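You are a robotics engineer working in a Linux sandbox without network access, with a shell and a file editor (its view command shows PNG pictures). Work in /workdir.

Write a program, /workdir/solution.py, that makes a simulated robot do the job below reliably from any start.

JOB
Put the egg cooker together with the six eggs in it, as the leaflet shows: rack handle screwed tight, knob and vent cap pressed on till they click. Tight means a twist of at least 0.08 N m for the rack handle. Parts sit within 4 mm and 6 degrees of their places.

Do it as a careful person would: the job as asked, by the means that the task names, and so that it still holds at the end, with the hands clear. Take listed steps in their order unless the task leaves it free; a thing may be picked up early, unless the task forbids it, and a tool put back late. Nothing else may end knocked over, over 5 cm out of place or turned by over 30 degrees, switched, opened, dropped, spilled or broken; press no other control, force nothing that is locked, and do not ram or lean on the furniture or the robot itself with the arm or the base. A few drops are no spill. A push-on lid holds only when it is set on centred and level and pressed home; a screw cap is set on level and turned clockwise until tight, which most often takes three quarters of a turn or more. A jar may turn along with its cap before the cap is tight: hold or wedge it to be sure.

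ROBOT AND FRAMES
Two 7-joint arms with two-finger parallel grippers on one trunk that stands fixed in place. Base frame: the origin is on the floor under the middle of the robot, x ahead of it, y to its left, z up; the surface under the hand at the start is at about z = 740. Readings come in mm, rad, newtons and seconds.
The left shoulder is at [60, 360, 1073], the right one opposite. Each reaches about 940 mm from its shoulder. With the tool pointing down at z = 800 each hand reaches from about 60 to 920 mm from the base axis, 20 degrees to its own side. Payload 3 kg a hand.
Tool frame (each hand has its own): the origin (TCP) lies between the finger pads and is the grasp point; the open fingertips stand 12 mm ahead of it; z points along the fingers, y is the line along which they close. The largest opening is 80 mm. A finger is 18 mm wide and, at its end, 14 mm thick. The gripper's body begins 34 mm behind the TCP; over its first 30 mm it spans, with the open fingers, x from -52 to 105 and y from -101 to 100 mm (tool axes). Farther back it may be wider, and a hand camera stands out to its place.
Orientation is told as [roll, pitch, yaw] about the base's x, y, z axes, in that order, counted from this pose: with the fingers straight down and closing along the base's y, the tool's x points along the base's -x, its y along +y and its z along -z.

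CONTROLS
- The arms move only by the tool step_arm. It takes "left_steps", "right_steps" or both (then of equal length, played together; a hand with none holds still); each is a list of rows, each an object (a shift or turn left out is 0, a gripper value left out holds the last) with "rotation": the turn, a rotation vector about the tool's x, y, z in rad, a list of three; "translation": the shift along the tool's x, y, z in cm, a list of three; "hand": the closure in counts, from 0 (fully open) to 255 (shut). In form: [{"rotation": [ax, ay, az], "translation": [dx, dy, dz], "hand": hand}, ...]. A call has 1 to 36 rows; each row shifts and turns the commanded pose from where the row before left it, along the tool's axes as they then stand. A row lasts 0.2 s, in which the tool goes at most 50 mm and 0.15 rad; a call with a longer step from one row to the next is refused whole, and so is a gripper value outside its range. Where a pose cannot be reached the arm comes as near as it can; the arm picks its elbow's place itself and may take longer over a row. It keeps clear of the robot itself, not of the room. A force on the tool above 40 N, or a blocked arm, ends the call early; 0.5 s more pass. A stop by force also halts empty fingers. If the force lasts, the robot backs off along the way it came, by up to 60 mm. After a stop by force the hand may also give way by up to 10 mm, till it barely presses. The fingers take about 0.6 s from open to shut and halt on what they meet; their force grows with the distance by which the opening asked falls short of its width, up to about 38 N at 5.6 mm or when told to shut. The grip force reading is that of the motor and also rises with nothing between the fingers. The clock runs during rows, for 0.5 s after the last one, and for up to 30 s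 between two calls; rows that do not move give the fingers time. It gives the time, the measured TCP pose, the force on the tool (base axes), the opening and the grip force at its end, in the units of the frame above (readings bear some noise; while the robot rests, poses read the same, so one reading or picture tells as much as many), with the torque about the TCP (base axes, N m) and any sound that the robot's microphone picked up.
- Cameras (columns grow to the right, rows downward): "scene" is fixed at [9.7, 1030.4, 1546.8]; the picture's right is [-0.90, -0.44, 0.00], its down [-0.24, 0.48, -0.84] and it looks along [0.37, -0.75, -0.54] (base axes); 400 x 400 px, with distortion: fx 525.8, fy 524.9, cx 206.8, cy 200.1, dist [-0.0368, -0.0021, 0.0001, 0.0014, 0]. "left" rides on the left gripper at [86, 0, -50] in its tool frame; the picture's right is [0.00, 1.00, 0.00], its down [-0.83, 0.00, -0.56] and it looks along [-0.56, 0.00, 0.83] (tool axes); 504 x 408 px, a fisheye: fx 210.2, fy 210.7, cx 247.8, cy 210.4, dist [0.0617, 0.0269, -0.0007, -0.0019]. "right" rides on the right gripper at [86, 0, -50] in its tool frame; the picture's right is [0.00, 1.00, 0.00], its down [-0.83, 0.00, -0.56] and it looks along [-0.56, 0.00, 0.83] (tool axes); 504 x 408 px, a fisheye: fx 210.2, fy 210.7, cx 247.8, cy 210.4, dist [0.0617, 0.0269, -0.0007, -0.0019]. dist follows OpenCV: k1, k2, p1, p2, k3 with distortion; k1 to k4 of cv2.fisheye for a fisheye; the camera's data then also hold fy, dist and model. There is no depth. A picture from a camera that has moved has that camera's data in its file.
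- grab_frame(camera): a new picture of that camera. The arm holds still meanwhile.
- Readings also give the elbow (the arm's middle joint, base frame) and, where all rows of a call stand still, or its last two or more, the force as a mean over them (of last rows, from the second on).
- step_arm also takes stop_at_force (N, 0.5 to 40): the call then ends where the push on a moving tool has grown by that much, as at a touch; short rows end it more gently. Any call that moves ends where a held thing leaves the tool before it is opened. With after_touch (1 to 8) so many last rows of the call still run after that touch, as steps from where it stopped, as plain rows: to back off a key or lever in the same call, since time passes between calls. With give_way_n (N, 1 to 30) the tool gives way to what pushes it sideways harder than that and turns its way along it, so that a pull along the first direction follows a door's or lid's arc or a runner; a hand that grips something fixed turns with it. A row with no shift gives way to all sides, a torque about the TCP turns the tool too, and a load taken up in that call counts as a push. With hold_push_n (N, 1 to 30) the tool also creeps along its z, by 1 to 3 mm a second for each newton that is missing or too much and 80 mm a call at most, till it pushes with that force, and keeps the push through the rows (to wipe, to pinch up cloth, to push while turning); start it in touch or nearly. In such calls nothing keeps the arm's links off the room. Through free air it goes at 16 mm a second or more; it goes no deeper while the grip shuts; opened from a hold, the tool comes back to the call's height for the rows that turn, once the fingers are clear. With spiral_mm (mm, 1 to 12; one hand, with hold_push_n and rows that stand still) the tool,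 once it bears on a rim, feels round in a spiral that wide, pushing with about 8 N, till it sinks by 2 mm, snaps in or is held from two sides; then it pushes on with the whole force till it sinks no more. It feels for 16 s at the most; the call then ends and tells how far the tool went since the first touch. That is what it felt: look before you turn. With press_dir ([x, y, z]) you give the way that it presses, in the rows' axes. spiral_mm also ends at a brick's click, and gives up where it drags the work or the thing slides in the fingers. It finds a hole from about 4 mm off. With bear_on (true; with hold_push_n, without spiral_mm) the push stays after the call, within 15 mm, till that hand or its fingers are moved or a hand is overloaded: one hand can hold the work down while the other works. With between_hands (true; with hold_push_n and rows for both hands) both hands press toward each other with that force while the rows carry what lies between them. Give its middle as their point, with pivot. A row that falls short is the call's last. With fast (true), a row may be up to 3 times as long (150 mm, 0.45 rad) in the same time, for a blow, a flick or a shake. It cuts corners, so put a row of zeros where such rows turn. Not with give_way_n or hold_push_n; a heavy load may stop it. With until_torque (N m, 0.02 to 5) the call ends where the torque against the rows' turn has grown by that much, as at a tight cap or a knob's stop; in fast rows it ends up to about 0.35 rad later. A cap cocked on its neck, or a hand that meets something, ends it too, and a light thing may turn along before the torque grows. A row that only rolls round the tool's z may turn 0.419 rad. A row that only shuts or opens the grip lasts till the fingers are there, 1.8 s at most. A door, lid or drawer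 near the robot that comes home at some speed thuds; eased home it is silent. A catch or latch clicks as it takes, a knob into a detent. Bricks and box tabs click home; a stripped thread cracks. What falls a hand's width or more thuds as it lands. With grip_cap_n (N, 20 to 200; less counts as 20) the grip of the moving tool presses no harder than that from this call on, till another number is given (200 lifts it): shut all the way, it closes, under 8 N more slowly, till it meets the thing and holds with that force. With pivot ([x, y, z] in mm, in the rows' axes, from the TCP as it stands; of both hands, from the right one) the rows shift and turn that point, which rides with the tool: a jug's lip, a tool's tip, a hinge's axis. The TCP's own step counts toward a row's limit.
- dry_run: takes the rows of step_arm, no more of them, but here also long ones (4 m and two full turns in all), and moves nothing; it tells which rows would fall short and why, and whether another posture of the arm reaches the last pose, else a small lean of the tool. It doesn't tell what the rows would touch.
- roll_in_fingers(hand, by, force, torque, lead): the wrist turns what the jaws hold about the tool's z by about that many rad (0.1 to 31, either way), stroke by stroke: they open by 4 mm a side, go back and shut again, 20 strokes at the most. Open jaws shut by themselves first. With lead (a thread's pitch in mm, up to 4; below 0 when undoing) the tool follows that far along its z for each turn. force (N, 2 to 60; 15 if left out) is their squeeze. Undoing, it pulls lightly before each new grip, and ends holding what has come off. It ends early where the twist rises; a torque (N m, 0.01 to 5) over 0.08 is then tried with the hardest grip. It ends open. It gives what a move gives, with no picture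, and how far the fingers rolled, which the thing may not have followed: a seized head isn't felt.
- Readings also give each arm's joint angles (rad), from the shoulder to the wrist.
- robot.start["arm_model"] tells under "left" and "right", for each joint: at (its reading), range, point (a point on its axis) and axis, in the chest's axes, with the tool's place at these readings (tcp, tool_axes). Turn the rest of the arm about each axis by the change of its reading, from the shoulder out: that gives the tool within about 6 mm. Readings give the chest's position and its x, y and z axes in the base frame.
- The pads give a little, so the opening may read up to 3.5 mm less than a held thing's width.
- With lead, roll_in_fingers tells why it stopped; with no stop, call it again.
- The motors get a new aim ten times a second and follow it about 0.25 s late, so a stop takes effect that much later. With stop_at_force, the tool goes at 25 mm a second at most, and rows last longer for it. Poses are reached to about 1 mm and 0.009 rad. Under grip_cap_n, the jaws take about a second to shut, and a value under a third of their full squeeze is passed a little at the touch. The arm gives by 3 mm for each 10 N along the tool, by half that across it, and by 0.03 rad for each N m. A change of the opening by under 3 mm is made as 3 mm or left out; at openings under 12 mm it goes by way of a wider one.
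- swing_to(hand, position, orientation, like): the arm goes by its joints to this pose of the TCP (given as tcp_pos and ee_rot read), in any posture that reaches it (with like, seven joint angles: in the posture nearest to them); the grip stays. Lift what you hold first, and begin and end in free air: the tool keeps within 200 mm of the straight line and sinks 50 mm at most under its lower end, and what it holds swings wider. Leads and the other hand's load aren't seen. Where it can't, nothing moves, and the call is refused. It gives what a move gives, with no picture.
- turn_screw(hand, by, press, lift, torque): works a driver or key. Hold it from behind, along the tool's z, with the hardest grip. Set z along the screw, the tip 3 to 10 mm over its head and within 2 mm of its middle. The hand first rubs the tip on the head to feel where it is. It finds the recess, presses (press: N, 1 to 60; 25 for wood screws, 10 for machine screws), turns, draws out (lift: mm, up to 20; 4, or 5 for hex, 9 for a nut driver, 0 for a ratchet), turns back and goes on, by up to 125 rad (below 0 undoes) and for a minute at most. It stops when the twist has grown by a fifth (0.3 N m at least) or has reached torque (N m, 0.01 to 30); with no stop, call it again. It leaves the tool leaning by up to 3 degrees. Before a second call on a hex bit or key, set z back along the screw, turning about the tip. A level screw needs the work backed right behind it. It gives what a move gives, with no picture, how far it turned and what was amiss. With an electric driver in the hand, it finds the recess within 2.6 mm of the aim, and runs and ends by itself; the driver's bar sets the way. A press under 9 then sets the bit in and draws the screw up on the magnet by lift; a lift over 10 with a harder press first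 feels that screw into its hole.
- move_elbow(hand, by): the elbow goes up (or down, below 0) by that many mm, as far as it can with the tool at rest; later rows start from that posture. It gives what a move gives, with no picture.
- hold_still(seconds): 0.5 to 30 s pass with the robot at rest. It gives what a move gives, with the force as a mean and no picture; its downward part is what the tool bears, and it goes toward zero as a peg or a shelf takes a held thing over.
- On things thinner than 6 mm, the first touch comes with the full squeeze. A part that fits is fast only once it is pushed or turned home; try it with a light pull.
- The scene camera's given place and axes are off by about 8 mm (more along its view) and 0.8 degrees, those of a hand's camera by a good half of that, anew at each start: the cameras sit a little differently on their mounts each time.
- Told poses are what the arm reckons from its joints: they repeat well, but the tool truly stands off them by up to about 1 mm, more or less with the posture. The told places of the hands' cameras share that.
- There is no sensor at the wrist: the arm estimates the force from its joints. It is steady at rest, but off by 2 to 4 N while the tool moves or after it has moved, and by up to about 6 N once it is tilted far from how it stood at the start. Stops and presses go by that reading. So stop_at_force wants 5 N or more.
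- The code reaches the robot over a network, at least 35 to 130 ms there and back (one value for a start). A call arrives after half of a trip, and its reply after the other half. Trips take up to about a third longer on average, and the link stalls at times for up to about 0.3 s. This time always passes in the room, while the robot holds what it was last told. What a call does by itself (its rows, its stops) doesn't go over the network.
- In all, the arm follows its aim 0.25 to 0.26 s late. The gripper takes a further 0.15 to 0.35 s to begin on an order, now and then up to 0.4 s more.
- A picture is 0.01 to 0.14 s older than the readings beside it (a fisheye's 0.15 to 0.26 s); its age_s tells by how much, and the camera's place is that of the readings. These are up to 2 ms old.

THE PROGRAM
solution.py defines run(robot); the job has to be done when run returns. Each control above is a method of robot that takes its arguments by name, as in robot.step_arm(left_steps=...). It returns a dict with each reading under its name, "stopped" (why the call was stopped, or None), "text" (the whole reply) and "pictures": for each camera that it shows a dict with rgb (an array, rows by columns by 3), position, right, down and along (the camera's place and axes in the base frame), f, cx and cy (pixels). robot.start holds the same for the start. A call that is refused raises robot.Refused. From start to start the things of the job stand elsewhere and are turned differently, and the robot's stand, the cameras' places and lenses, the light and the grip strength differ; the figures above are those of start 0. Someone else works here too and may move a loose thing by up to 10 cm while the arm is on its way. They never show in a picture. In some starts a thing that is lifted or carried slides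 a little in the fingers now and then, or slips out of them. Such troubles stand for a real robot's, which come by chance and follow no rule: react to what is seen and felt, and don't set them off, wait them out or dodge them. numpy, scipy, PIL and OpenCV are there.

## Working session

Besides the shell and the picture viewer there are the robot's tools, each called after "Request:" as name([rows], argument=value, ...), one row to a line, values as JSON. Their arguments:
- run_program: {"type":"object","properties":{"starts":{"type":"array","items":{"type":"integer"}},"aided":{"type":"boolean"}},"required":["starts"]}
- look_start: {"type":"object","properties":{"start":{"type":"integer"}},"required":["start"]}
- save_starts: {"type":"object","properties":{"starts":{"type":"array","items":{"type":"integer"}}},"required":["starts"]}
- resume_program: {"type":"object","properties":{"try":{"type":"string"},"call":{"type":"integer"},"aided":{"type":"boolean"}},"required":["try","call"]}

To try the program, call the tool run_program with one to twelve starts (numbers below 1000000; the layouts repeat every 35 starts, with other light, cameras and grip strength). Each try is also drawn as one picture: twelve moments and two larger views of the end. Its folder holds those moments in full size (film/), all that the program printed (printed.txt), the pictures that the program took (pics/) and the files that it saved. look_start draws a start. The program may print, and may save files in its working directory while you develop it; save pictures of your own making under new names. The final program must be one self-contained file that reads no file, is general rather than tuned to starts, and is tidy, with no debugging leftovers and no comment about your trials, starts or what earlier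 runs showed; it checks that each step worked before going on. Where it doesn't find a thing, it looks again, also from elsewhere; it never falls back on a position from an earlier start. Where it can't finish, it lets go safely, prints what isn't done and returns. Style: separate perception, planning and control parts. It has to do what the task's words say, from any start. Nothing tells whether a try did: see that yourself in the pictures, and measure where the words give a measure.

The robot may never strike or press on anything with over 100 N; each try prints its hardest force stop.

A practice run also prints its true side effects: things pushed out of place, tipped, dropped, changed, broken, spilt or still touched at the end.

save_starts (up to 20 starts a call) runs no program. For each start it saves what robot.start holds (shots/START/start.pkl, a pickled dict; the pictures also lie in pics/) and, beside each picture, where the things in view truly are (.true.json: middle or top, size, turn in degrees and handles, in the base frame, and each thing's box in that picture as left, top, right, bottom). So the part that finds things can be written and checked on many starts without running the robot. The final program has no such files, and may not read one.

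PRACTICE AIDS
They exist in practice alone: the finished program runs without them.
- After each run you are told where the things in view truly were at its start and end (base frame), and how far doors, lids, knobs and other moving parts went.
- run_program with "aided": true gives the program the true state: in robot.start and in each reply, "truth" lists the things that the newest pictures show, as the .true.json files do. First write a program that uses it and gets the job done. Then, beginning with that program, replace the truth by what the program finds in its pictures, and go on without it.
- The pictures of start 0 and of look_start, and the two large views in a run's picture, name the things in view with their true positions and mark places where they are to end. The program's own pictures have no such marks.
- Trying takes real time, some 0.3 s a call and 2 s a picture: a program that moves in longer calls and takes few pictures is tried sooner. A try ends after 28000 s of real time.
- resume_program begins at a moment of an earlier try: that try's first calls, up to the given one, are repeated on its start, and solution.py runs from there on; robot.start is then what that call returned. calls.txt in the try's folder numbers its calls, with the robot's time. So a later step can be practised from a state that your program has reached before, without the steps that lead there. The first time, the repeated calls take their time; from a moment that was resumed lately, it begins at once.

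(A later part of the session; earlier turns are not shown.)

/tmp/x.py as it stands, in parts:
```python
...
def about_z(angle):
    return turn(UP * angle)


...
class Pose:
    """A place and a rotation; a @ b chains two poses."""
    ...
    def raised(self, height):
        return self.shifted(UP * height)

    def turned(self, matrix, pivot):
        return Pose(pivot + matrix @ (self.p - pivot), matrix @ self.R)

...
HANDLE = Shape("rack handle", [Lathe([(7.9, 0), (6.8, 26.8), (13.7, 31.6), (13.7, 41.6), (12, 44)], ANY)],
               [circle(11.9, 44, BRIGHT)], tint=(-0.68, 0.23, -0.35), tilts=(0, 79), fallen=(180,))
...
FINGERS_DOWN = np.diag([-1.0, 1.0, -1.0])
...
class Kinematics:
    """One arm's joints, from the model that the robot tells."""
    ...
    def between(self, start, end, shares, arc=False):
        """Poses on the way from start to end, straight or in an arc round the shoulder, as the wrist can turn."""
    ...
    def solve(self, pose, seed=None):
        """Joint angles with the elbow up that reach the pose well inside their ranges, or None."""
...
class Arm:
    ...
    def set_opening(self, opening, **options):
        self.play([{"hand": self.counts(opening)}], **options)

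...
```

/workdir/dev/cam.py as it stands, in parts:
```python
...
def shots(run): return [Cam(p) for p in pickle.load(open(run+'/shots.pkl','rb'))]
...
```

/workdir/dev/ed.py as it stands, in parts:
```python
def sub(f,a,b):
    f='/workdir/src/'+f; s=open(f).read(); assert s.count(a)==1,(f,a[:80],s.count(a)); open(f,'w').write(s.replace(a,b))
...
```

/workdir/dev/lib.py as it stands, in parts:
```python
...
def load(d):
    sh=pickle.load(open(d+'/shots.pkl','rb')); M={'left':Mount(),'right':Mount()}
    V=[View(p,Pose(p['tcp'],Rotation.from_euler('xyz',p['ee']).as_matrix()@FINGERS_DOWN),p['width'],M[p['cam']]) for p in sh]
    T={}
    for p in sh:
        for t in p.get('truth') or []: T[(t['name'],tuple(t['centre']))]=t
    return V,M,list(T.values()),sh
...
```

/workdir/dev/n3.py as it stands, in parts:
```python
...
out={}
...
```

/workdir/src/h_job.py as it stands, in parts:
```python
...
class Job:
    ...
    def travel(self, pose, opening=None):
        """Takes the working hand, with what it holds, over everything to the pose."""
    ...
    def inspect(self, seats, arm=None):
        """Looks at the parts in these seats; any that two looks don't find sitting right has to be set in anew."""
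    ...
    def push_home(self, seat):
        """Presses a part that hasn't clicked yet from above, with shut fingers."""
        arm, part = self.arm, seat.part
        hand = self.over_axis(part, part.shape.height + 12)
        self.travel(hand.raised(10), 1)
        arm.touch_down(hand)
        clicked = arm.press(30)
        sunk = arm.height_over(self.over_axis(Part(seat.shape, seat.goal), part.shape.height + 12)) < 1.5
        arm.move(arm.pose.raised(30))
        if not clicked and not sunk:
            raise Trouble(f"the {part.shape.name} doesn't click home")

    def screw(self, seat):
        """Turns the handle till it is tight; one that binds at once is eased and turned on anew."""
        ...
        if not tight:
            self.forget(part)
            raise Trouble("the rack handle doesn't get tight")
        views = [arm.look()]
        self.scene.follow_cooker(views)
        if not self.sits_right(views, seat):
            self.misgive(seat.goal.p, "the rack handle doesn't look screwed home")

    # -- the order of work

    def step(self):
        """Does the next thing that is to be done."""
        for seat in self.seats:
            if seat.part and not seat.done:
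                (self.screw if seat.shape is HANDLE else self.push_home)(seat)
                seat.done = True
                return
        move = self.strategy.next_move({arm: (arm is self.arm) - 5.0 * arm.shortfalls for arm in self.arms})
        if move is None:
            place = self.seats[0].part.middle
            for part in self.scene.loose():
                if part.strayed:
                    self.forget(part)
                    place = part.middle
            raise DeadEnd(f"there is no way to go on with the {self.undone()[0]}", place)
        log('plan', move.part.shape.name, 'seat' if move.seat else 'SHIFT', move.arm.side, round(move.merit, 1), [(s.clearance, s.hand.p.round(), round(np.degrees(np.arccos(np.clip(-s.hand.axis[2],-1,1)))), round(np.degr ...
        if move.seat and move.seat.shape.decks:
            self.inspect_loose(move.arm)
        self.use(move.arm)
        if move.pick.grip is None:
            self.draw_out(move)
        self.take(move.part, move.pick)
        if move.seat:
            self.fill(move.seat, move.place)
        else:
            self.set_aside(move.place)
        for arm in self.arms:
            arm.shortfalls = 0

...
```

```bash
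cd /workdir; sed -n 205,245p runs/040_start100/log.txt | cut -c1-330; echo ...; sed -n 296,335p runs/040_start100/log.txt | cut -c1-200
```

```text
>   lean 0.97 0.8
> LEAN 1.6
> plan egg seat right 18.3 [(3.0, array([ 434., -422.,  776.]), 20, 38), (6.0, array([498., -46., 816.]), 20, 4)]
#133 step r 20  t369.6 [433.7, -421.3, 822.5] [0.2, -19.9, 37.4] F [-1.1, 1.6, 0.6] w 53.0 g 0.1  
#134 shot 40 right 
>   locate egg 0.66 [-1.1 -2.  -0.2] [ 0.   0.  -0.1]
#135 step r 2  t370.7 [432.8, -424.3, 819.0] [0.2, -19.9, 37.4] F [-1.7, 1.8, 2.9] w 53.0 g 0.1  
#136 step r 10 {'stop_at_force': 8} t373.2 [433.3, -424.6, 776.4] [-0.5, -20.1, 37.8] F [-0.9, 2.7, 2.0] w 53.0 g 0.1  
#137 step r 1 {'grip_cap_n': 20} t374.8 [433.4, -424.6, 776.3] [-0.5, -20.1, 37.8] F [-0.8, 2.8, 2.0] w 41.5 g 17.8  
#138 step r 4  t376.1 [432.5, -424.5, 791.6] [-0.5, -20.1, 37.8] F [-0.7, 2.5, 1.6] w 41.5 g 17.5  
#139 shot 41 right 
>   LIFTED
>   held egg [0.54 0.44 0.38 0.11 0.21 0.19] [-0.3 -0.  -1.1] [ 0.4  0.  -0.1]
#140 step r 36  t384.2 [488.1, -46.4, 883.5] [0.2, -19.9, 3.8] F [-0.5, 2.1, 1.2] w 41.5 g 17.3  
#141 step r 4  t385.6 [488.2, -46.7, 841.5] [0.2, -20.0, 3.9] F [-1.8, 2.1, 1.9] w 41.5 g 17.5  
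#142 shot 42 right 
>   held egg [0.77 0.67 0.62 0.16 0.29 0.44] [-0.  -0.1 -1.1] [ 0.4 -0.  -0.1]
>   locate rack 0.6 [ 0.5 -1.2 -0.5] [-0.  0.  0.]
>   AIM 42 egg [489.8  -46.72 837.13] [535.37 -45.01 804.96]
#143 step r 3  t387.0 [498.6, -47.0, 828.3] [-0.3, -20.1, 4.1] F [-1.4, 1.7, 2.4] w 41.5 g 17.3  
#144 step r 13 {'stop_at_force': 5} t389.8 [499.5, -46.8, 817.0] [-0.3, -20.1, 4.0] F [-1.5, 1.6, 1.8] w 41.5 g 17.4 stopped in row 11 (right hand): touch 
>   touch 0.3
#145 step r 1  t391.2 [498.7, -47.0, 817.0] [-0.3, -20.1, 4.0] F [-2.0, 2.7, 2.4] w 48.5 g 0.0  
#146 step r 5  t392.8 [498.5, -47.1, 836.9] [-0.3, -20.1, 4.1] F [-1.4, 0.8, 2.6] w 48.5 g 0.0  
#147 step r 3  t393.9 [498.2, -47.3, 862.2] [-0.3, -20.1, 4.0] F [-1.3, 2.7, 1.5] w 48.5 g 0.0  
#148 shot 43 right 
>   locate egg 0.78 [ 0.3 -0.2 -0.7] [ 0.1 -0.5  0. ]
> SEATED egg True [ 1.    0.2  -0.37] 0.5 q3 0.141
#149 step r 18  t396.1 [498.2, -49.1, 899.6] [-0.8, -17.2, 25.5] F [-1.9, 1.6, 1.7] w 79.5 g 0.1  [('right hand out of reach, approached as far as the arm can', 'row 7 (row 7: joint 5, 6 at its end (1 is at the shoulder); short by 2.0 mm and 0.122 rad)')]
> TROUBLE the right arm fell short
#150 step r 8  t396.8 [497.3, -49.7, 906.4] [-0.9, -17.7, 25.5] F [-2.8, 2.0, 1.8] w 79.5 g 0.1  [('right hand out of reach, approached as far as the arm can', 'row 1 (row 1: joint 5, 6 at its end (1 is at the shoulder); short by 10.0 mm and 0.017 rad)')]
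#151 swin r 0 {'position': [400.0, -520.0, 1080.0], 'orientation': [0, 0, 0], 'like': [-0.44003967356690016, -0.5428235961027078, 2.422688537284594e-07, 2.580720720333295, 4.9031484737598224e-05, 1.1034729594194213, -0.4400791071659302]} t401.5 [399.7, -520.2, 1080.0] [0.2, 0.1, -0.1] F [0.7, -0.4, 2.4] w 79.5 g 0.1  
#152 step r 14  t405.1 [498.3, -49.6, 949.9] [-0.1, 5.7, -10.2] F [-0.1, 0.8, 1.5] w 79.5 g 0.1  
#153 shot 44 right 
#154 step r 13  t408.4 [498.4, -48.3, 951.6] [-0.1, 5.7, 81.0] F [-1.0, -0.1, 1.4] w 79.5 g 0.1  
#155 shot 45 right 
>   locate rack 0.53 [-0.3  0.9  0. ] [ 0.  -0.  -0.2]
>   locate base 0.64 [ 0.2 -0.   0. ] [0.  0.  0.2]
>   locate rack 0.53 [-0.2 -0.   0. ] [ 0.   0.  -0.2]
>   locate vent cap 0.94 [-0.5 -1.6  0. ] [0. 0. 0.]
#156 step r 6  t410.8 [501.3, -46.3, 876.5] [-0.4, 0.2, 80.4] F [-0.3, 2.4, 3.0] w 55.0 g 2.7 stopped in row 6 (right hand): the force on the tool passed its limit at 40 N (the readings are from after the stop); the commanded pose is now the measured one [('stops so far', '1, the hardest at 40 N')]
...
#190 shot 57 right 
#191 step r 11  t481.1 [644.8, -314.7, 1054.8] [0.2, 14.8, 70.1] F [-1.1, 0.7, 2.9] w 79.5 g 0.1  [('stops so far', '3, the hardest at 40 N')]
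#192 shot 58 right 
#193 step r 9  t483.5 [666.1, -145.8, 1062.7] [-0.2, 8.0, 9.8] F [-1.3, 1.8, 1.3] w 79.5 g 0.1  [('stops so far', '3, the hardest at 40 N')]
#194 shot 59 right 
#195 step r 20  t488.2 [414.3, -233.0, 1060.2] [-0.1, 10.0, 150.2] F [-1.3, 1.8, 0.9] w 79.5 g 0.0  [('stops so far', '3, the hardest at 40 N')]
#196 shot 60 right 
#197 step r 26  t494.0 [374.3, -155.4, 1010.0] [-0.1, 14.7, -40.2] F [-1.6, 0.4, 2.4] w 79.5 g 0.1  [('stops so far', '3, the hardest at 40 N')]
#198 shot 61 right 
>   locate rack 0.5 [0.2 0.4 0. ] [-0.   0.   0.2]
>   locate base 0.61 [-0.1  0.1  0. ] [0.  0.  0.1]
>   locate rack 0.5 [ 0.1 -0.2  0. ] [ 0.  -0.  -0.1]
>   locate upper tier 0.31 [-0.8  1.7  0. ] [ 0.   0.  -0.1]
>   locate lid 0.47 [ 0.4 -1.3  0. ] [ 0.  0. -0.]
>   locate poaching cup 0.46 [-1.2 -0.8  0. ] [ 0.  0. -0.]
>   locate poaching cup 0.58 [-0.7 -1.6  0. ] [0. 0. 0.]
>   locate poaching cup 0.55 [-0.4 -1.3  0. ] [ 0.  0. -0.]
>   locate poaching cup 0.52 [ 0.4 -0.7  0. ] [ 0.  0. -0.]
>   locate vent cap 0.59 [-0.   2.1  0. ] [0. 0. 0.]
>   locate egg 0.57 [-0.8 -1.9  0. ] [0. 0. 0.]
>   locate egg 0.62 [-1.3 -1.6  0. ] [0. 0. 0.]
>   locate egg 0.61 [-1.4 -2.2  0. ] [ 0.  0. -0.]
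>   locate egg 0.58 [ 0.1 -2.1  0. ] [ 0.  0. -0.]
#199 step r 20  t502.9 [501.6, -45.5, 861.2] [0.1, -0.1, 80.5] F [-0.8, 1.7, 2.1] w 0.0 g 0.7  [('stops so far', '3, the hardest at 40 N')]
#200 step r 11 {'stop_at_force': 5} t505.2 [502.8, -44.3, 852.5] [0.2, -0.1, 80.5] F [-2.4, 0.9, 2.2] w 0.0 g 0.8 stopped in row 8 (right hand): touch [('stops so far', '3, the hardest at 40 N')]
#201 step r 6 {'hold_push_n': 30, 'press_dir': [0.0019999986666669333, -0.003999981333365866, 0.999990000027333]} t506.9 [503.5, -44.2, 852.1] [-0.3, -0.3, 80.4] F [-6.4, -3.2, 31.4] w 0.0 g 1.6  [('s
#202 step r 3  t508.1 [502.8, -45.5, 870.2] [-0.1, -0.1, 80.2] F [-0.6, 0.5, 1.8] w 0.0 g 1.1  [('stops so far', '3, the hardest at 40 N')]
> plan egg seat left 22.8 [(6.0, array([ 426., -300.,  776.]), 0, -59), (12.0, array([ 575., -102.,  818.]), 0, -96)]
#203 step r 17  t513.0 [400.2, -519.0, 1080.9] [-0.1, 0.1, 0.1] F [-1.8, 1.4, 2.1] w 0.0 g 0.5  [('stops so far', '3, the hardest at 40 N')]
#204 step l 31  t519.8 [427.5, -299.8, 820.1] [0.0, 0.0, -58.7] F [0.9, 2.0, 2.4] w 53.5 g 0.0  [('stops so far', '3, the hardest at 40 N')]
#205 shot 62 left 
>   locate egg 0.41 [-1.   1.6 -0.1] [ 0.  0. -0.]
> TROUBLE the egg isn't where it was
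#206 step l 11  t522.6 [427.1, -299.6, 1020.1] [0.0, -0.1, -58.7] F [0.0, 2.3, 0.3] w 53.5 g 0.1  [('stops so far', '3, the hardest at 40 N')]
#207 step l 26  t528.5 [400.4, 519.9, 1080.1] [-0.1, -0.1, 0.0] F [0.4, 1.2, 3.2] w 53.5 g 0.0  [('stops so far', '3, the hardest at 40 N')]
#208 step r 7  t530.5 [428.5, -301.2, 951.5] [0.1, 5.6, -36.5] F [0.3, 1.0, 2.8] w 79.5 g 0.0  [('stops so far', '3, the hardest at 40 N')]
#209 shot 63 right 
#210 step r 13  t533.8 [428.2, -298.6, 951.4] [0.2, 5.6, 54.9] F [-1.3, -1.9, 1.1] w 79.5 g 0.1  [('stops so far', '3, the hardest at 40 N')]
#211 shot 64 right 
>   locate rack 0.58 [0.7 1.  0. ] [-0.  0. -0.]
```

```bash
cd /workdir; sed -n 250,282p runs/040_start167/log.txt | cut -c1-300; cat src/e_kin.py
```

```text
>   LIFTED
>   held egg [0.57 0.47 0.44 0.03 0.34 0.41] [-1.   0.2 -0.6] [ 0.2 -0.  -0.1]
#165 step r 25  t400.7 [532.3, -62.0, 841.6] [0.2, -19.7, 10.6] F [1.3, -0.3, 0.0] w 41.2 g 18.8  
#166 shot 52 right 
>   held egg [0.74 0.64 0.56 0.05 0.37 0.56] [ 0.1  0.1 -0.6] [-0.1  0.1  0. ]
>   locate rack 0.52 [ 0.6 -0.4 -0. ] [ 0.   0.  -0.2]
>   AIM 52 egg [534.33 -61.5  837.58] [579.63 -61.02 805.45]
#167 step r 3  t402.2 [542.7, -62.4, 828.8] [-0.8, -20.7, 10.9] F [0.8, 0.5, 0.8] w 41.2 g 18.6  
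#168 step r 13 {'stop_at_force': 5} t405.1 [543.4, -61.6, 816.6] [-0.4, -20.3, 10.8] F [1.5, 0.4, 2.0] w 41.2 g 18.8 stopped in row 11 (right hand): touch 
>   touch -0.3
#169 step r 1  t406.5 [542.6, -61.1, 816.8] [-0.4, -20.3, 10.8] F [1.8, -0.2, 1.1] w 48.2 g 0.1  
#170 step r 5  t408.1 [542.1, -61.0, 836.9] [-0.4, -20.3, 10.8] F [1.2, 0.4, -1.6] w 48.2 g 0.1  
#171 step r 3  t409.2 [542.2, -60.7, 861.7] [-0.4, -20.3, 10.8] F [3.2, 0.7, 0.3] w 48.2 g 0.0  
#172 shot 53 right 
>   locate egg 0.76 [0.2 0.1 0.3] [ 1.6  0.5 -0. ]
> SEATED egg True [1.   0.3  0.03] 1.8 q3 0.349
#173 step r 18  t411.3 [541.2, -62.0, 900.7] [-0.7, -20.1, 14.6] F [1.3, 0.9, 1.3] w 79.2 g 0.0  [('right hand out of reach, approached as far as the arm can', 'row 4 (row 4: joint 5, 6 at its end (1 is at the shoulder); short by 2.0 mm and 0.07 rad)')]
> TROUBLE the right arm fell short
#174 step r 7  t412.1 [541.0, -63.0, 909.1] [-0.3, -20.4, 14.4] F [1.9, 0.3, 1.2] w 79.2 g 0.0  [('right hand out of reach, approached as far as the arm can', 'row 1 (row 1: joint 5, 6 at its end (1 is at the shoulder); short by 11.0 mm and 0.017 rad)')]
#175 swin r 0 {'position': [400.0, -520.0, 1080.0], 'orientation': [0, 0, 0], 'like': [-0.4392957939275183, -0.5420310955385702, 3.0942356168930374e-07, 2.5800045005676013, 4.2004558789225537e-05, 1.1035092669216755, -0.43951656038997855]} t416.7 [399.6, -520.0, 1079.5] [-0.1, 0.1, 0.0] F [3.1, 1.0,
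#176 step r 14  t420.4 [542.3, -62.0, 953.4] [0.1, 5.6, -13.9] F [1.6, -0.6, 0.2] w 79.2 g 0.0  
#177 shot 54 right 
#178 step r 13  t423.7 [541.7, -61.8, 951.9] [0.1, 5.6, 77.6] F [2.3, -0.3, 1.3] w 79.2 g 0.1  
#179 shot 55 right 
>   locate rack 0.47 [-0.5  0.5  0. ] [-0.  -0.   0.1]
>   locate base 0.61 [0.3 1.1 0. ] [0. 0. 0.]
>   locate rack 0.47 [-0.3 -1.1  0. ] [-0. -0.  0.]
>   locate poaching cup 0.59 [0.3 1.6 0. ] [ 0.  0. -0.]
>   locate vent cap 0.94 [-1.3 -0.3  0. ] [0. 0. 0.]
#180 step r 6  t426.2 [546.2, -62.4, 877.5] [-0.1, 0.2, 76.6] F [0.1, -0.3, 3.2] w 55.2 g 0.0 stopped in row 6 (right hand): the force on the tool passed its limit at 40 N (the readings are from after the stop); the commanded pose is now the measured one [('stops so far', '1, the hardest at 40 N')]
> TROUBLE stopped in row 6 (right hand): the force on the tool passed its limit at 40 N (the readings are from after the stop); the commanded pose is now the measured one
#181 step r 9  t428.6 [545.6, -62.2, 1019.8] [0.0, 0.2, 76.5] F [1.6, 0.2, 0.0] w 55.2 g 0.1  [('stops so far', '1, the hardest at 40 N')]
#182 swin r 0 {'position': [400.0, -520.0, 1080.0], 'orientation': [0, 0, 0], 'like': [-0.4392957939275183, -0.5420310955385702, 3.0942356168930374e-07, 2.5800045005676013, 4.2004558789225537e-05, 1.1035092669216755, -0.43951656038997855]} t430.7 [399.4, -520.3, 1079.9] [0.0, -0.3, -0.1] F [3.0, 0.9


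# =============================================================================
# Planning
# =============================================================================

FINGERS_DOWN = np.diag([-1.0, 1.0, -1.0])
WRIST = 207.0  # how far the wrist's middle lies behind the tool's centre


def hand_turn(yaw, pitch=0.0):
    """Tool axes for fingers that point down, lean by pitch about their closing line, and are turned by yaw."""
    return about_z(yaw) @ turn([0, pitch, 0]) @ FINGERS_DOWN


class Kinematics:
    """One arm's joints, from the model that the robot tells."""

    def __init__(self, side, start):
        model = start["arm_model"][side]
        chest = Pose(start["chest position"], np.array(start["chest axes"]).T)
        self.sign = 1 if side == "left" else -1
        self.zero = np.array(model["at"])
        self.low, self.high = np.array(model["range"]).T
        self.points = chest.to_world(model["point"])
        self.axes = unit(np.array(model["axis"]) @ chest.R.T)
        self.tool = chest @ Pose(model["tcp"], np.array(model["tool_axes"]).T)
        self.shoulder = self.points[0]
        self.barred = []  # poses of the tool at which the arm has met something

    def forward(self, joints):
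        """The tool's pose and each joint's point and axis."""
        chain, points, axes = Pose(), [], []
        for point, axis, angle in zip(self.points, self.axes, joints - self.zero):
            points.append(chain.to_world(point))
            axes.append(chain.R @ axis)
            rotation = turn(axis * angle)
            chain = chain @ Pose(point - rotation @ point, rotation)
        return chain @ self.tool, np.array(points), np.array(axes)

    def bearing(self, point):
        return math.atan2(point[1] - self.shoulder[1], point[0] - self.shoulder[0])

    def middle_yaw(self, point):
        """The tool's yaw at the point with the wrist in the middle of its range."""
        return self.bearing(point) - self.sign * math.pi / 4

    def split(self, pose):
        """The tool's lean as a rotation vector, and its yaw as the wrist has to count it."""
        lean, middle = swing_between(-UP, pose.axis), self.middle_yaw(pose.p)
        return turn_vector(lean), middle + wrap(Pose(R=lean.T @ pose.R @ FINGERS_DOWN).yaw - middle)

    def _change(self, start, end):
        """Lean and yaw at the start and their changes up to the end; a small turn is made the short way round."""
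        (lean0, yaw0), (lean1, yaw1) = self.split(start), self.split(end)
        small = start.angle_to(end) < 0.5 and np.linalg.norm(end.p - start.p) < 80
        return lean0, yaw0, lean1 - lean0, wrap(yaw1 - yaw0) if small else yaw1 - yaw0

    def between(self, start, end, shares, arc=False):
        """Poses on the way from start to end, straight or in an arc round the shoulder, as the wrist can turn."""
        lean, yaw, leaning, turning = self._change(start, end)
        places = [start.p + s * (end.p - start.p) for s in shares]
        if arc:
            sweep = self.bearing(end.p) - self.bearing(start.p)
            first, last = start.p - self.shoulder, about_z(-sweep) @ (end.p - self.shoulder)
            places = [self.shoulder + about_z(s * sweep) @ (first + s * (last - first)) for s in shares]
        return [Pose(p, turn(lean + s * leaning) @ hand_turn(yaw + s * turning)) for p, s in zip(places, shares)]

    def steps_between(self, start, end, stride, arc=False):
        """How many steps the way takes, each at most stride mm long and turning the tool by at most 0.135 rad."""
        _, _, leaning, turning = self._change(start, end)
        way = [pose.p for pose in self.between(start, end, np.linspace(0, 1, 9), arc)]
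        length = 8 * np.linalg.norm(np.diff(way, axis=0), axis=1).max()
        return math.ceil(max(length / stride, math.hypot(np.linalg.norm(leaning), turning) / 0.135, 1))

    def is_barred(self, pose):
        return any(np.linalg.norm((pose.p - other.p)[:2]) < 40 and pose.p[2] < other.p[2] + 10
                   and np.linalg.norm(pose.axis - other.axis) < 0.25 for other in self.barred)

    def reach(self, pose):
        """Joint angles for a pose that the arm can come to from fingers down by leaning the hand, or None."""
        lean, yaw = self.split(pose)
        if abs(yaw - self.middle_yaw(pose.p)) > 2.75 or self.is_barred(pose):
            return None
        count = 1 + int(np.linalg.norm(lean) / 0.45) if np.linalg.norm(lean) > 0.9 else 1
        joints = None
        for step in self.between(Pose(pose.p, hand_turn(yaw)), pose, np.arange(1, count + 1) / count):
            before, joints = joints, self.solve(step, joints)
            if joints is None or before is not None and np.abs(joints - before).max() > 0.8:
                return None
        return joints

    def solve(self, pose, seed=None):
        """Joint angles with the elbow up that reach the pose well inside their ranges, or None."""
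        wrist = pose.p - WRIST * pose.axis
        own, other = wrist - self.shoulder, wrist - self.shoulder * (1, -1, 1)
        if np.linalg.norm(own) > 810 or np.linalg.norm(own[:2]) < 290 or np.linalg.norm(other) < 300:
            return None
        if seed is None:
            bearing = self.bearing(wrist)
            seed = [-self.sign * bearing, 0.3, 0, 2.0, 0, 0.85, self.sign * (self.split(pose)[1] - bearing)]
        joints = np.array(seed, float)
        for _ in range(30):
            tool, points, axes = self.forward(joints)
            error = np.concatenate([(pose.p - tool.p) / 300, cv2.Rodrigues(pose.R @ tool.R.T)[0].ravel(),
                                    [-0.3 * joints[2]]])
            if np.linalg.norm(error[:6]) < 2e-3 and abs(joints[2]) < 0.05:
                inside = np.minimum(joints - self.low, self.high - joints)
                return joints if inside.min() > 0.1 and inside[6] > 0.25 and joints[3] > 0.56 else None
            slopes = np.vstack([np.cross(axes, tool.p - points).T / 300, axes.T, 0.3 * np.eye(7)[2]])
            step = np.linalg.solve(slopes.T @ slopes + 1e-3 * np.eye(7), slopes.T @ error)
            joints += step * min(1, 0.5 / np.abs(step).max())
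        return None

    def balls(self, joints, swing):
        """Centres and radii of balls round the wrist and the forearm, with these swung about the tool's axis."""
        tool, points, axes = self.forward(joints)
        R = turn(swing * tool.axis)
        elbow, wrist, across = points[3], tool.p + R @ (points[4] - tool.p), R @ axes[5]
        centres = [tool.p - back * tool.axis for back in (150, WRIST, 250)]
        centres += [wrist + aside * across for aside in (-75, 0, 75)]
        centres += [wrist + 0.15 * (elbow - wrist) + aside * across for aside in (-70, 70)]
        centres += [wrist + share * (elbow - wrist) for share in (0.2, 0.4, 0.6, 0.8, 1.0)]
        return np.array(centres), np.array([58, 58, 55, 62, 68, 62, 58, 58, 85, 80, 80, 80, 85])
```

```bash
cd /workdir; grep -h "out of reach" runs/03[0-9]_*/log.txt runs/040_*/log.txt | cut -c1-260 | head -40; cat > /tmp/k.py <<'EOF'
exec(open('/workdir/dev/lib.py').read())
st=pickle.load(open('/workdir/shots/0/start.pkl','rb')); K=Kinematics('right',st); print(K.low,K.high)
for d,i in (('040_start100',43),('040_start167',53)):
    V,M,T,sh=load('/workdir/runs/'+d); h=V[i].hand; print(sh[i]['joints'],K.solve(h))
    for a in (-1.5,1.5):
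        e=h.turned(about_z(a),h.p+45*h.axis).raised(38)
        print(a,[None if (j:=K.solve(p)) is None else j[4:6].round(2).tolist() for p in K.between(h.raised(38),e,np.linspace(0,1,7))])
EOF
python3 /tmp/k.py
```

```text
#267 step r 13  t628.1 [781.5, -21.9, 991.0] [0.1, -0.2, 27.2] F [1.0, 0.8, 0.0] w 68.0 g 0.1  [('right hand out of reach, approached as far as the arm can', 'row 11 (row 11: the arm is stretched; short by 10.0 mm and 0.0 rad)')]
#286 step l 20  t680.0 [618.5, -1.4, 892.3] [-1.4, -26.8, -164.3] F [0.1, -0.9, -0.1] w 79.4 g 0.0  [('left hand out of reach, approached as far as the arm can', 'row 15 (row 15: joint 1 at its end (1 is at the shoulder); short by 1.0 mm and 0.07 rad)')]
#287 step l 8  t681.0 [619.4, -0.0, 920.1] [-1.4, -26.8, -164.2] F [0.5, -0.8, -0.4] w 79.4 g 0.0  [('left hand out of reach, approached as far as the arm can', 'row 2 (row 2: joint 1 at its end (1 is at the shoulder); short by 9.0 mm and 0.0 rad)')]
#36 step r 32  t91.7 [234.0, -198.9, 848.6] [-12.3, 32.7, 109.8] F [-0.4, -0.8, 0.5] w 80.0 g 0.1  [('right hand out of reach, approached as far as the arm can', "row 6 (row 6: the arm would meet the robot's body; short by 8.0 mm and 0.087 rad)")]
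#37 step r 10  t92.5 [234.0, -198.4, 860.3] [-12.2, 32.7, 109.8] F [0.9, -0.7, -0.2] w 80.0 g 0.2  [('right hand out of reach, approached as far as the arm can', "row 1 (row 1: the arm would meet the robot's body; short by 7.0 mm and 0.0 rad)")]
#149 step r 18  t396.1 [498.2, -49.1, 899.6] [-0.8, -17.2, 25.5] F [-1.9, 1.6, 1.7] w 79.5 g 0.1  [('right hand out of reach, approached as far as the arm can', 'row 7 (row 7: joint 5, 6 at its end (1 is at the shoulder); short by 2.0 mm and 0.122 rad)')]
#150 step r 8  t396.8 [497.3, -49.7, 906.4] [-0.9, -17.7, 25.5] F [-2.8, 2.0, 1.8] w 79.5 g 0.1  [('right hand out of reach, approached as far as the arm can', 'row 1 (row 1: joint 5, 6 at its end (1 is at the shoulder); short by 10.0 mm and 0.017 rad)')]
#173 step r 18  t411.3 [541.2, -62.0, 900.7] [-0.7, -20.1, 14.6] F [1.3, 0.9, 1.3] w 79.2 g 0.0  [('right hand out of reach, approached as far as the arm can', 'row 4 (row 4: joint 5, 6 at its end (1 is at the shoulder); short by 2.0 mm and 0.07 rad)')]
#174 step r 7  t412.1 [541.0, -63.0, 909.1] [-0.3, -20.4, 14.4] F [1.9, 0.3, 1.2] w 79.2 g 0.0  [('right hand out of reach, approached as far as the arm can', 'row 1 (row 1: joint 5, 6 at its end (1 is at the shoulder); short by 11.0 mm and 0.017 rad)')]
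[-2.86 -1.73 -2.86  0.1  -2.86 -0.58 -3.65] [2.86 1.73 2.86 3.04 2.86 3.12 2.08]
[0.668, 0.559, 0.141, 1.859, 2.524, -0.543, -1.929] [ 0.57  0.28  0.    2.39 -0.82  0.23  1.28]
-1.5 [[-0.65, 0.29], [-0.55, 0.41], [-0.48, 0.52], [-0.43, 0.64], None, None, None]
1.5 [[-0.65, 0.29], [-0.4, 0.26], [-0.1, 0.25], [0.18, 0.28], [0.39, 0.34], [0.55, 0.41], [0.66, 0.49]]
[0.417, 0.625, 0.349, 1.777, 2.407, -0.571, -2.066] [ 0.5   0.34  0.    2.33 -0.7   0.18  0.98]
-1.5 [[-0.53, 0.24], [-0.48, 0.36], [-0.45, 0.48], [-0.43, 0.61], [-0.42, 0.72], None, None]
1.5 [[-0.53, 0.24], [-0.22, 0.24], [0.07, 0.28], [0.28, 0.35], [0.43, 0.43], [0.53, 0.52], [0.6, 0.61]]
```

```bash
cd /workdir; cat > /tmp/e4.py <<'EOF'
exec(open('/workdir/dev/ed.py').read())
sub('h_job.py','''        self.travel(hand.raised(10), 1)
''','''        arm.set_opening(1)
        self.travel(hand.raised(10))
''')
sub('h_job.py','''            if seat.part and not seat.done:
                (self.screw if seat.shape is HANDLE else self.push_home)(seat)
                seat.done = True
                return
''','''            if seat.part and not seat.done:
                return self.finish(seat)
''')
sub('h_job.py','''    # -- the order of work
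''','''    def finish(self, seat):
        """Makes a part that has been set in fast or, if it only lies in its seat, makes sure that it sits right."""
        if seat.shape is HANDLE:
            self.screw(seat)
        elif seat.press:
            self.push_home(seat)
        else:
            self.inspect([seat])
        seat.done = True

    # -- the order of work
''')
sub('h_job.py','''                return self.finish(seat)
''','''                self.finish(seat)
                return
''')
EOF
python3 /tmp/e4.py; grep -n "def step" -A12 src/h_job.py; grep -c "hold_push_n': 30" runs/039_*/log.txt runs/040_*/log.txt | tr '\n' ' '
```

```text
489:    def step(self):
490-        """Does the next thing that is to be done."""
491-        for seat in self.seats:
492-            if seat.part and not seat.done:
493-                self.finish(seat)
494-                return
495-        move = self.strategy.next_move({arm: (arm is self.arm) - 5.0 * arm.shortfalls for arm in self.arms})
496-        if move is None:
497-            place = self.seats[0].part.middle
498-            for part in self.scene.loose():
499-                if part.strayed:
500-                    self.forget(part)
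501-                    place = part.middle
runs/039_start116/log.txt:0 runs/039_start123/log.txt:0 runs/039_start134/log.txt:0 runs/039_start136/log.txt:0 runs/039_start144/log.txt:0 runs/039_start161/log.txt:0 runs/039_start162/log.txt:0 runs/039_start167/log.txt:0 runs/039_start33/log.txt:0 runs/039_start60/log.txt:0 runs/039_start63/log.txt:0 runs/039_start99/log.txt:0 runs/040_start100/log.txt:1 runs/040_start123/log.txt:0 runs/040_start162/log.txt:0 runs/040_start167/log.txt:1 runs/040_start63/log.txt:0 runs/040_start64/log.txt:0 runs/040_start66/log.txt:0 runs/040_start67/log.txt:0 runs/040_start69/log.txt:0 runs/040_start94/log.txt:0 runs/040_start95/log.txt:0 runs/040_start98/log.txt:0 
```

View /workdir/runs/040_start95/film.png

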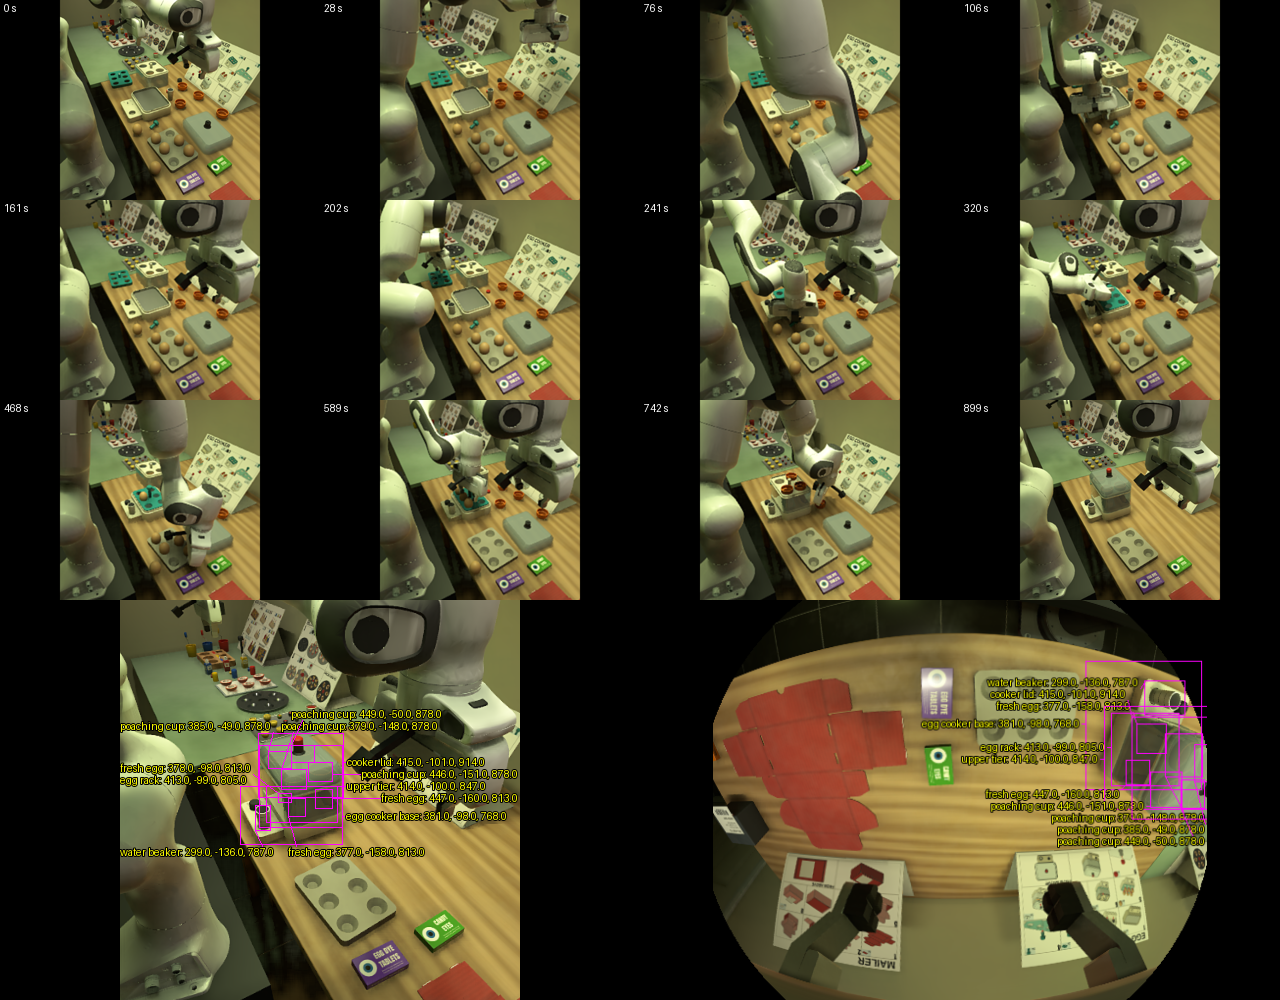

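```bash
cd /workdir; cat > /tmp/k2.py <<'EOF'
exec(open('/workdir/dev/lib.py').read())
st=pickle.load(open('/workdir/shots/0/start.pkl','rb')); K={s:Kinematics(s,st) for s in ('left','right')}
tot=[]
for d in sorted(glob.glob('runs/034_*')+glob.glob('runs/039_*')+glob.glob('runs/040_*')):
    if not os.path.exists(d+'/shots.pkl'): continue
    sh=pickle.load(open(d+'/shots.pkl','rb')); out=[]
    for i,p in enumerate(sh):
        h=Pose(p['tcp'],Rotation.from_euler('xyz',p['ee']).as_matrix()@FINGERS_DOWN); q=p['joints']; n=K[p['cam']].solve(h)
        if n is not None: tot.append(n[5])
        if abs(q[4])>1.5 or q[5]<0.1: out.append((i,p['cam'][0],round(q[2],1),round(q[4],1),round(q[5],2),None if n is None else round(float(n[5]),2)))
    print(d[5:],len(sh),out,flush=True)
print(np.percentile(tot,[1,2,5,10,25,50]))
EOF
python3 /tmp/k2.py
```

```text
034_start131 89 []
034_start132 101 [(33, 'r', -0.1, -0.3, -0.28, -0.28), (34, 'r', -0.1, -0.3, -0.02, 0.04), (35, 'r', -0.1, -0.3, 0.02, 0.06), (71, 'r', 0.3, 2.0, 0.13, 0.18)]
034_start24 83 [(11, 'r', 0.5, -0.3, -0.2, 0.17), (12, 'r', 0.7, -0.4, -0.14, 0.17)]
034_start26 101 [(17, 'r', 0.4, -0.4, 0.08, 0.14)]
034_start27 122 [(33, 'r', -0.0, -0.1, -0.28, -0.28), (34, 'r', -0.1, -0.0, -0.02, 0.04), (35, 'r', -0.2, 0.0, 0.01, 0.06), (61, 'r', 0.2, -0.7, 0.06, 0.01), (68, 'r', 0.1, -0.1, 0.02, 0.02), (92, 'l', 0.5, 1.1, -0.04, 0.15), (93, 'l', 0.4, 1.1, 0.04, 0.16)]
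034_start28 92 [(26, 'l', 0.0, -1.8, 0.21, 0.2), (27, 'l', 0.0, -1.7, 0.23, 0.22)]
034_start33 102 []
034_start61 99 [(45, 'r', 0.0, 0.2, -0.08, None), (46, 'r', -0.5, 0.4, 0.09, 0.14), (69, 'l', 0.8, 0.8, -0.2, 0.26), (70, 'l', 0.8, 0.8, -0.15, 0.27)]
034_start62 99 [(33, 'r', -0.0, -0.2, -0.28, -0.27), (34, 'r', -0.1, -0.0, -0.02, 0.03), (35, 'r', -0.1, -0.0, 0.0, 0.05)]
034_start68 89 []
034_start96 89 []
034_start97 110 [(33, 'r', -0.1, -0.2, -0.28, -0.28), (34, 'r', -0.1, -0.2, -0.03, 0.04), (35, 'r', -0.1, -0.2, 0.02, 0.07), (80, 'l', -0.5, 1.9, 1.11, 0.89), (81, 'l', -0.5, 1.8, 1.08, 0.88)]
039_start116 89 [(84, 'l', 0.1, -0.0, 0.02, 0.04)]
039_start123 134 [(40, 'r', 1.7, 1.5, 1.36, 0.45), (41, 'r', 1.7, 1.5, 1.32, 0.43), (82, 'r', 1.7, 1.6, 1.28, 0.26), (83, 'r', 1.7, 1.5, 1.28, 0.35), (84, 'r', 1.7, 1.6, 1.26, 0.26), (86, 'r', 1.7, 1.6, 1.37, 0.37), (87, 'r', 1.7, 1.5, 1.37, 0.45), (88, 'r', 1.7, 1.6, 1.35, 0.36)]
039_start134 83 [(52, 'r', 0.0, -0.3, 0.02, 0.01)]
039_start136 80 []
039_start144 80 []
039_start161 92 [(33, 'r', 0.1, -0.3, -0.07, None), (37, 'r', 1.0, -0.2, -0.52, 0.41), (38, 'r', 1.1, 0.0, -0.49, 0.39), (87, 'l', 0.3, 2.2, 0.04, -0.39)]
039_start162 163 [(24, 'r', -0.4, 0.1, -0.2, -0.22), (25, 'r', -0.7, 0.2, -0.12, 0.07), (120, 'l', -0.5, -0.4, -0.17, -0.3), (121, 'l', -0.6, -0.3, -0.24, None)]
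039_start167 116 [(33, 'r', -0.1, -0.2, -0.27, -0.27), (34, 'r', -0.1, -0.2, -0.02, 0.04), (35, 'r', -0.1, -0.2, 0.02, 0.05), (62, 'r', 0.2, -0.8, 0.09, 0.04), (75, 'l', -0.3, 1.5, 1.05, 0.94), (76, 'l', -0.3, 1.6, 0.26, 0.13)]
039_start33 127 [(57, 'r', 0.2, 1.0, 0.1, 0.11)]
039_start60 89 []
039_start63 136 [(26, 'l', 0.0, -1.7, 0.21, 0.2), (27, 'l', 0.0, -1.7, 0.21, 0.2), (52, 'r', 2.1, 1.6, 0.53, -0.01), (96, 'l', -1.2, -0.5, -0.36, 0.76), (99, 'l', -0.7, -0.4, -0.06, 0.19)]
039_start99 83 [(37, 'r', -0.6, 0.8, 0.08, 0.1)]
040_start100 122 [(41, 'r', -0.3, 1.7, 0.28, 0.23), (42, 'r', 0.1, 2.5, -0.48, 0.2), (43, 'r', 0.1, 2.5, -0.54, 0.23)]
040_start123 126 []
040_start162 135 [(24, 'r', -0.4, 0.2, -0.2, -0.22), (25, 'r', -0.6, 0.2, -0.13, 0.06), (62, 'r', 0.2, -0.1, 0.04, 0.08), (63, 'r', 0.2, -0.1, 0.05, 0.09), (77, 'l', -0.5, -0.4, -0.19, -0.28), (78, 'l', -0.6, -0.3, -0.23, None)]
040_start167 124 [(35, 'r', -0.1, -0.3, -0.26, -0.26), (36, 'r', -0.1, -0.2, -0.34, -0.33), (37, 'r', -0.1, -0.2, -0.02, 0.03), (38, 'r', -0.1, -0.2, 0.02, 0.06), (52, 'r', 0.4, 2.3, -0.55, 0.14), (53, 'r', 0.3, 2.4, -0.57, 0.18), (87, 'r', 1.9, -0.9, 0.08, 0.32), (88, 'r', 2.1, -0.8, -0.09, 0.3)]
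040_start63 128 [(27, 'l', 0.0, -1.8, 0.22, 0.2), (28, 'l', 0.0, -1.7, 0.21, 0.19)]
040_start64 98 []
040_start66 96 []
040_start67 98 [(29, 'r', 0.4, -1.9, 0.27, 0.19), (30, 'r', 0.4, -1.9, 0.31, 0.21), (61, 'r', 0.0, -0.0, 0.09, 0.09)]
040_start69 92 [(20, 'l', -0.0, 0.0, 0.08, 0.08)]
040_start94 108 [(12, 'r', 0.6, -0.4, -0.19, 0.2), (13, 'r', 0.8, -0.5, -0.12, 0.2)]
040_start95 122 [(60, 'r', -0.0, 0.0, 0.1, 0.1)]
040_start98 108 [(27, 'l', 0.0, -1.7, 0.22, 0.21), (28, 'l', 0.0, -1.7, 0.21, 0.2)]
[0.08 0.18 0.27 0.34 0.55 0.79]
```

```bash
cd /workdir; python3 dev/final.py; cp solution.py /tmp/solution_041.py; rm -rf /tmp/src_041; cp -r src /tmp/src_041; df -h /workdir | tail -1
```

```text
unused shows_to 158 {'eye'}
once ['run']
never read set()
2616 lines 133781 bytes
/dev/vda        252G   21G   61G  26% /
```

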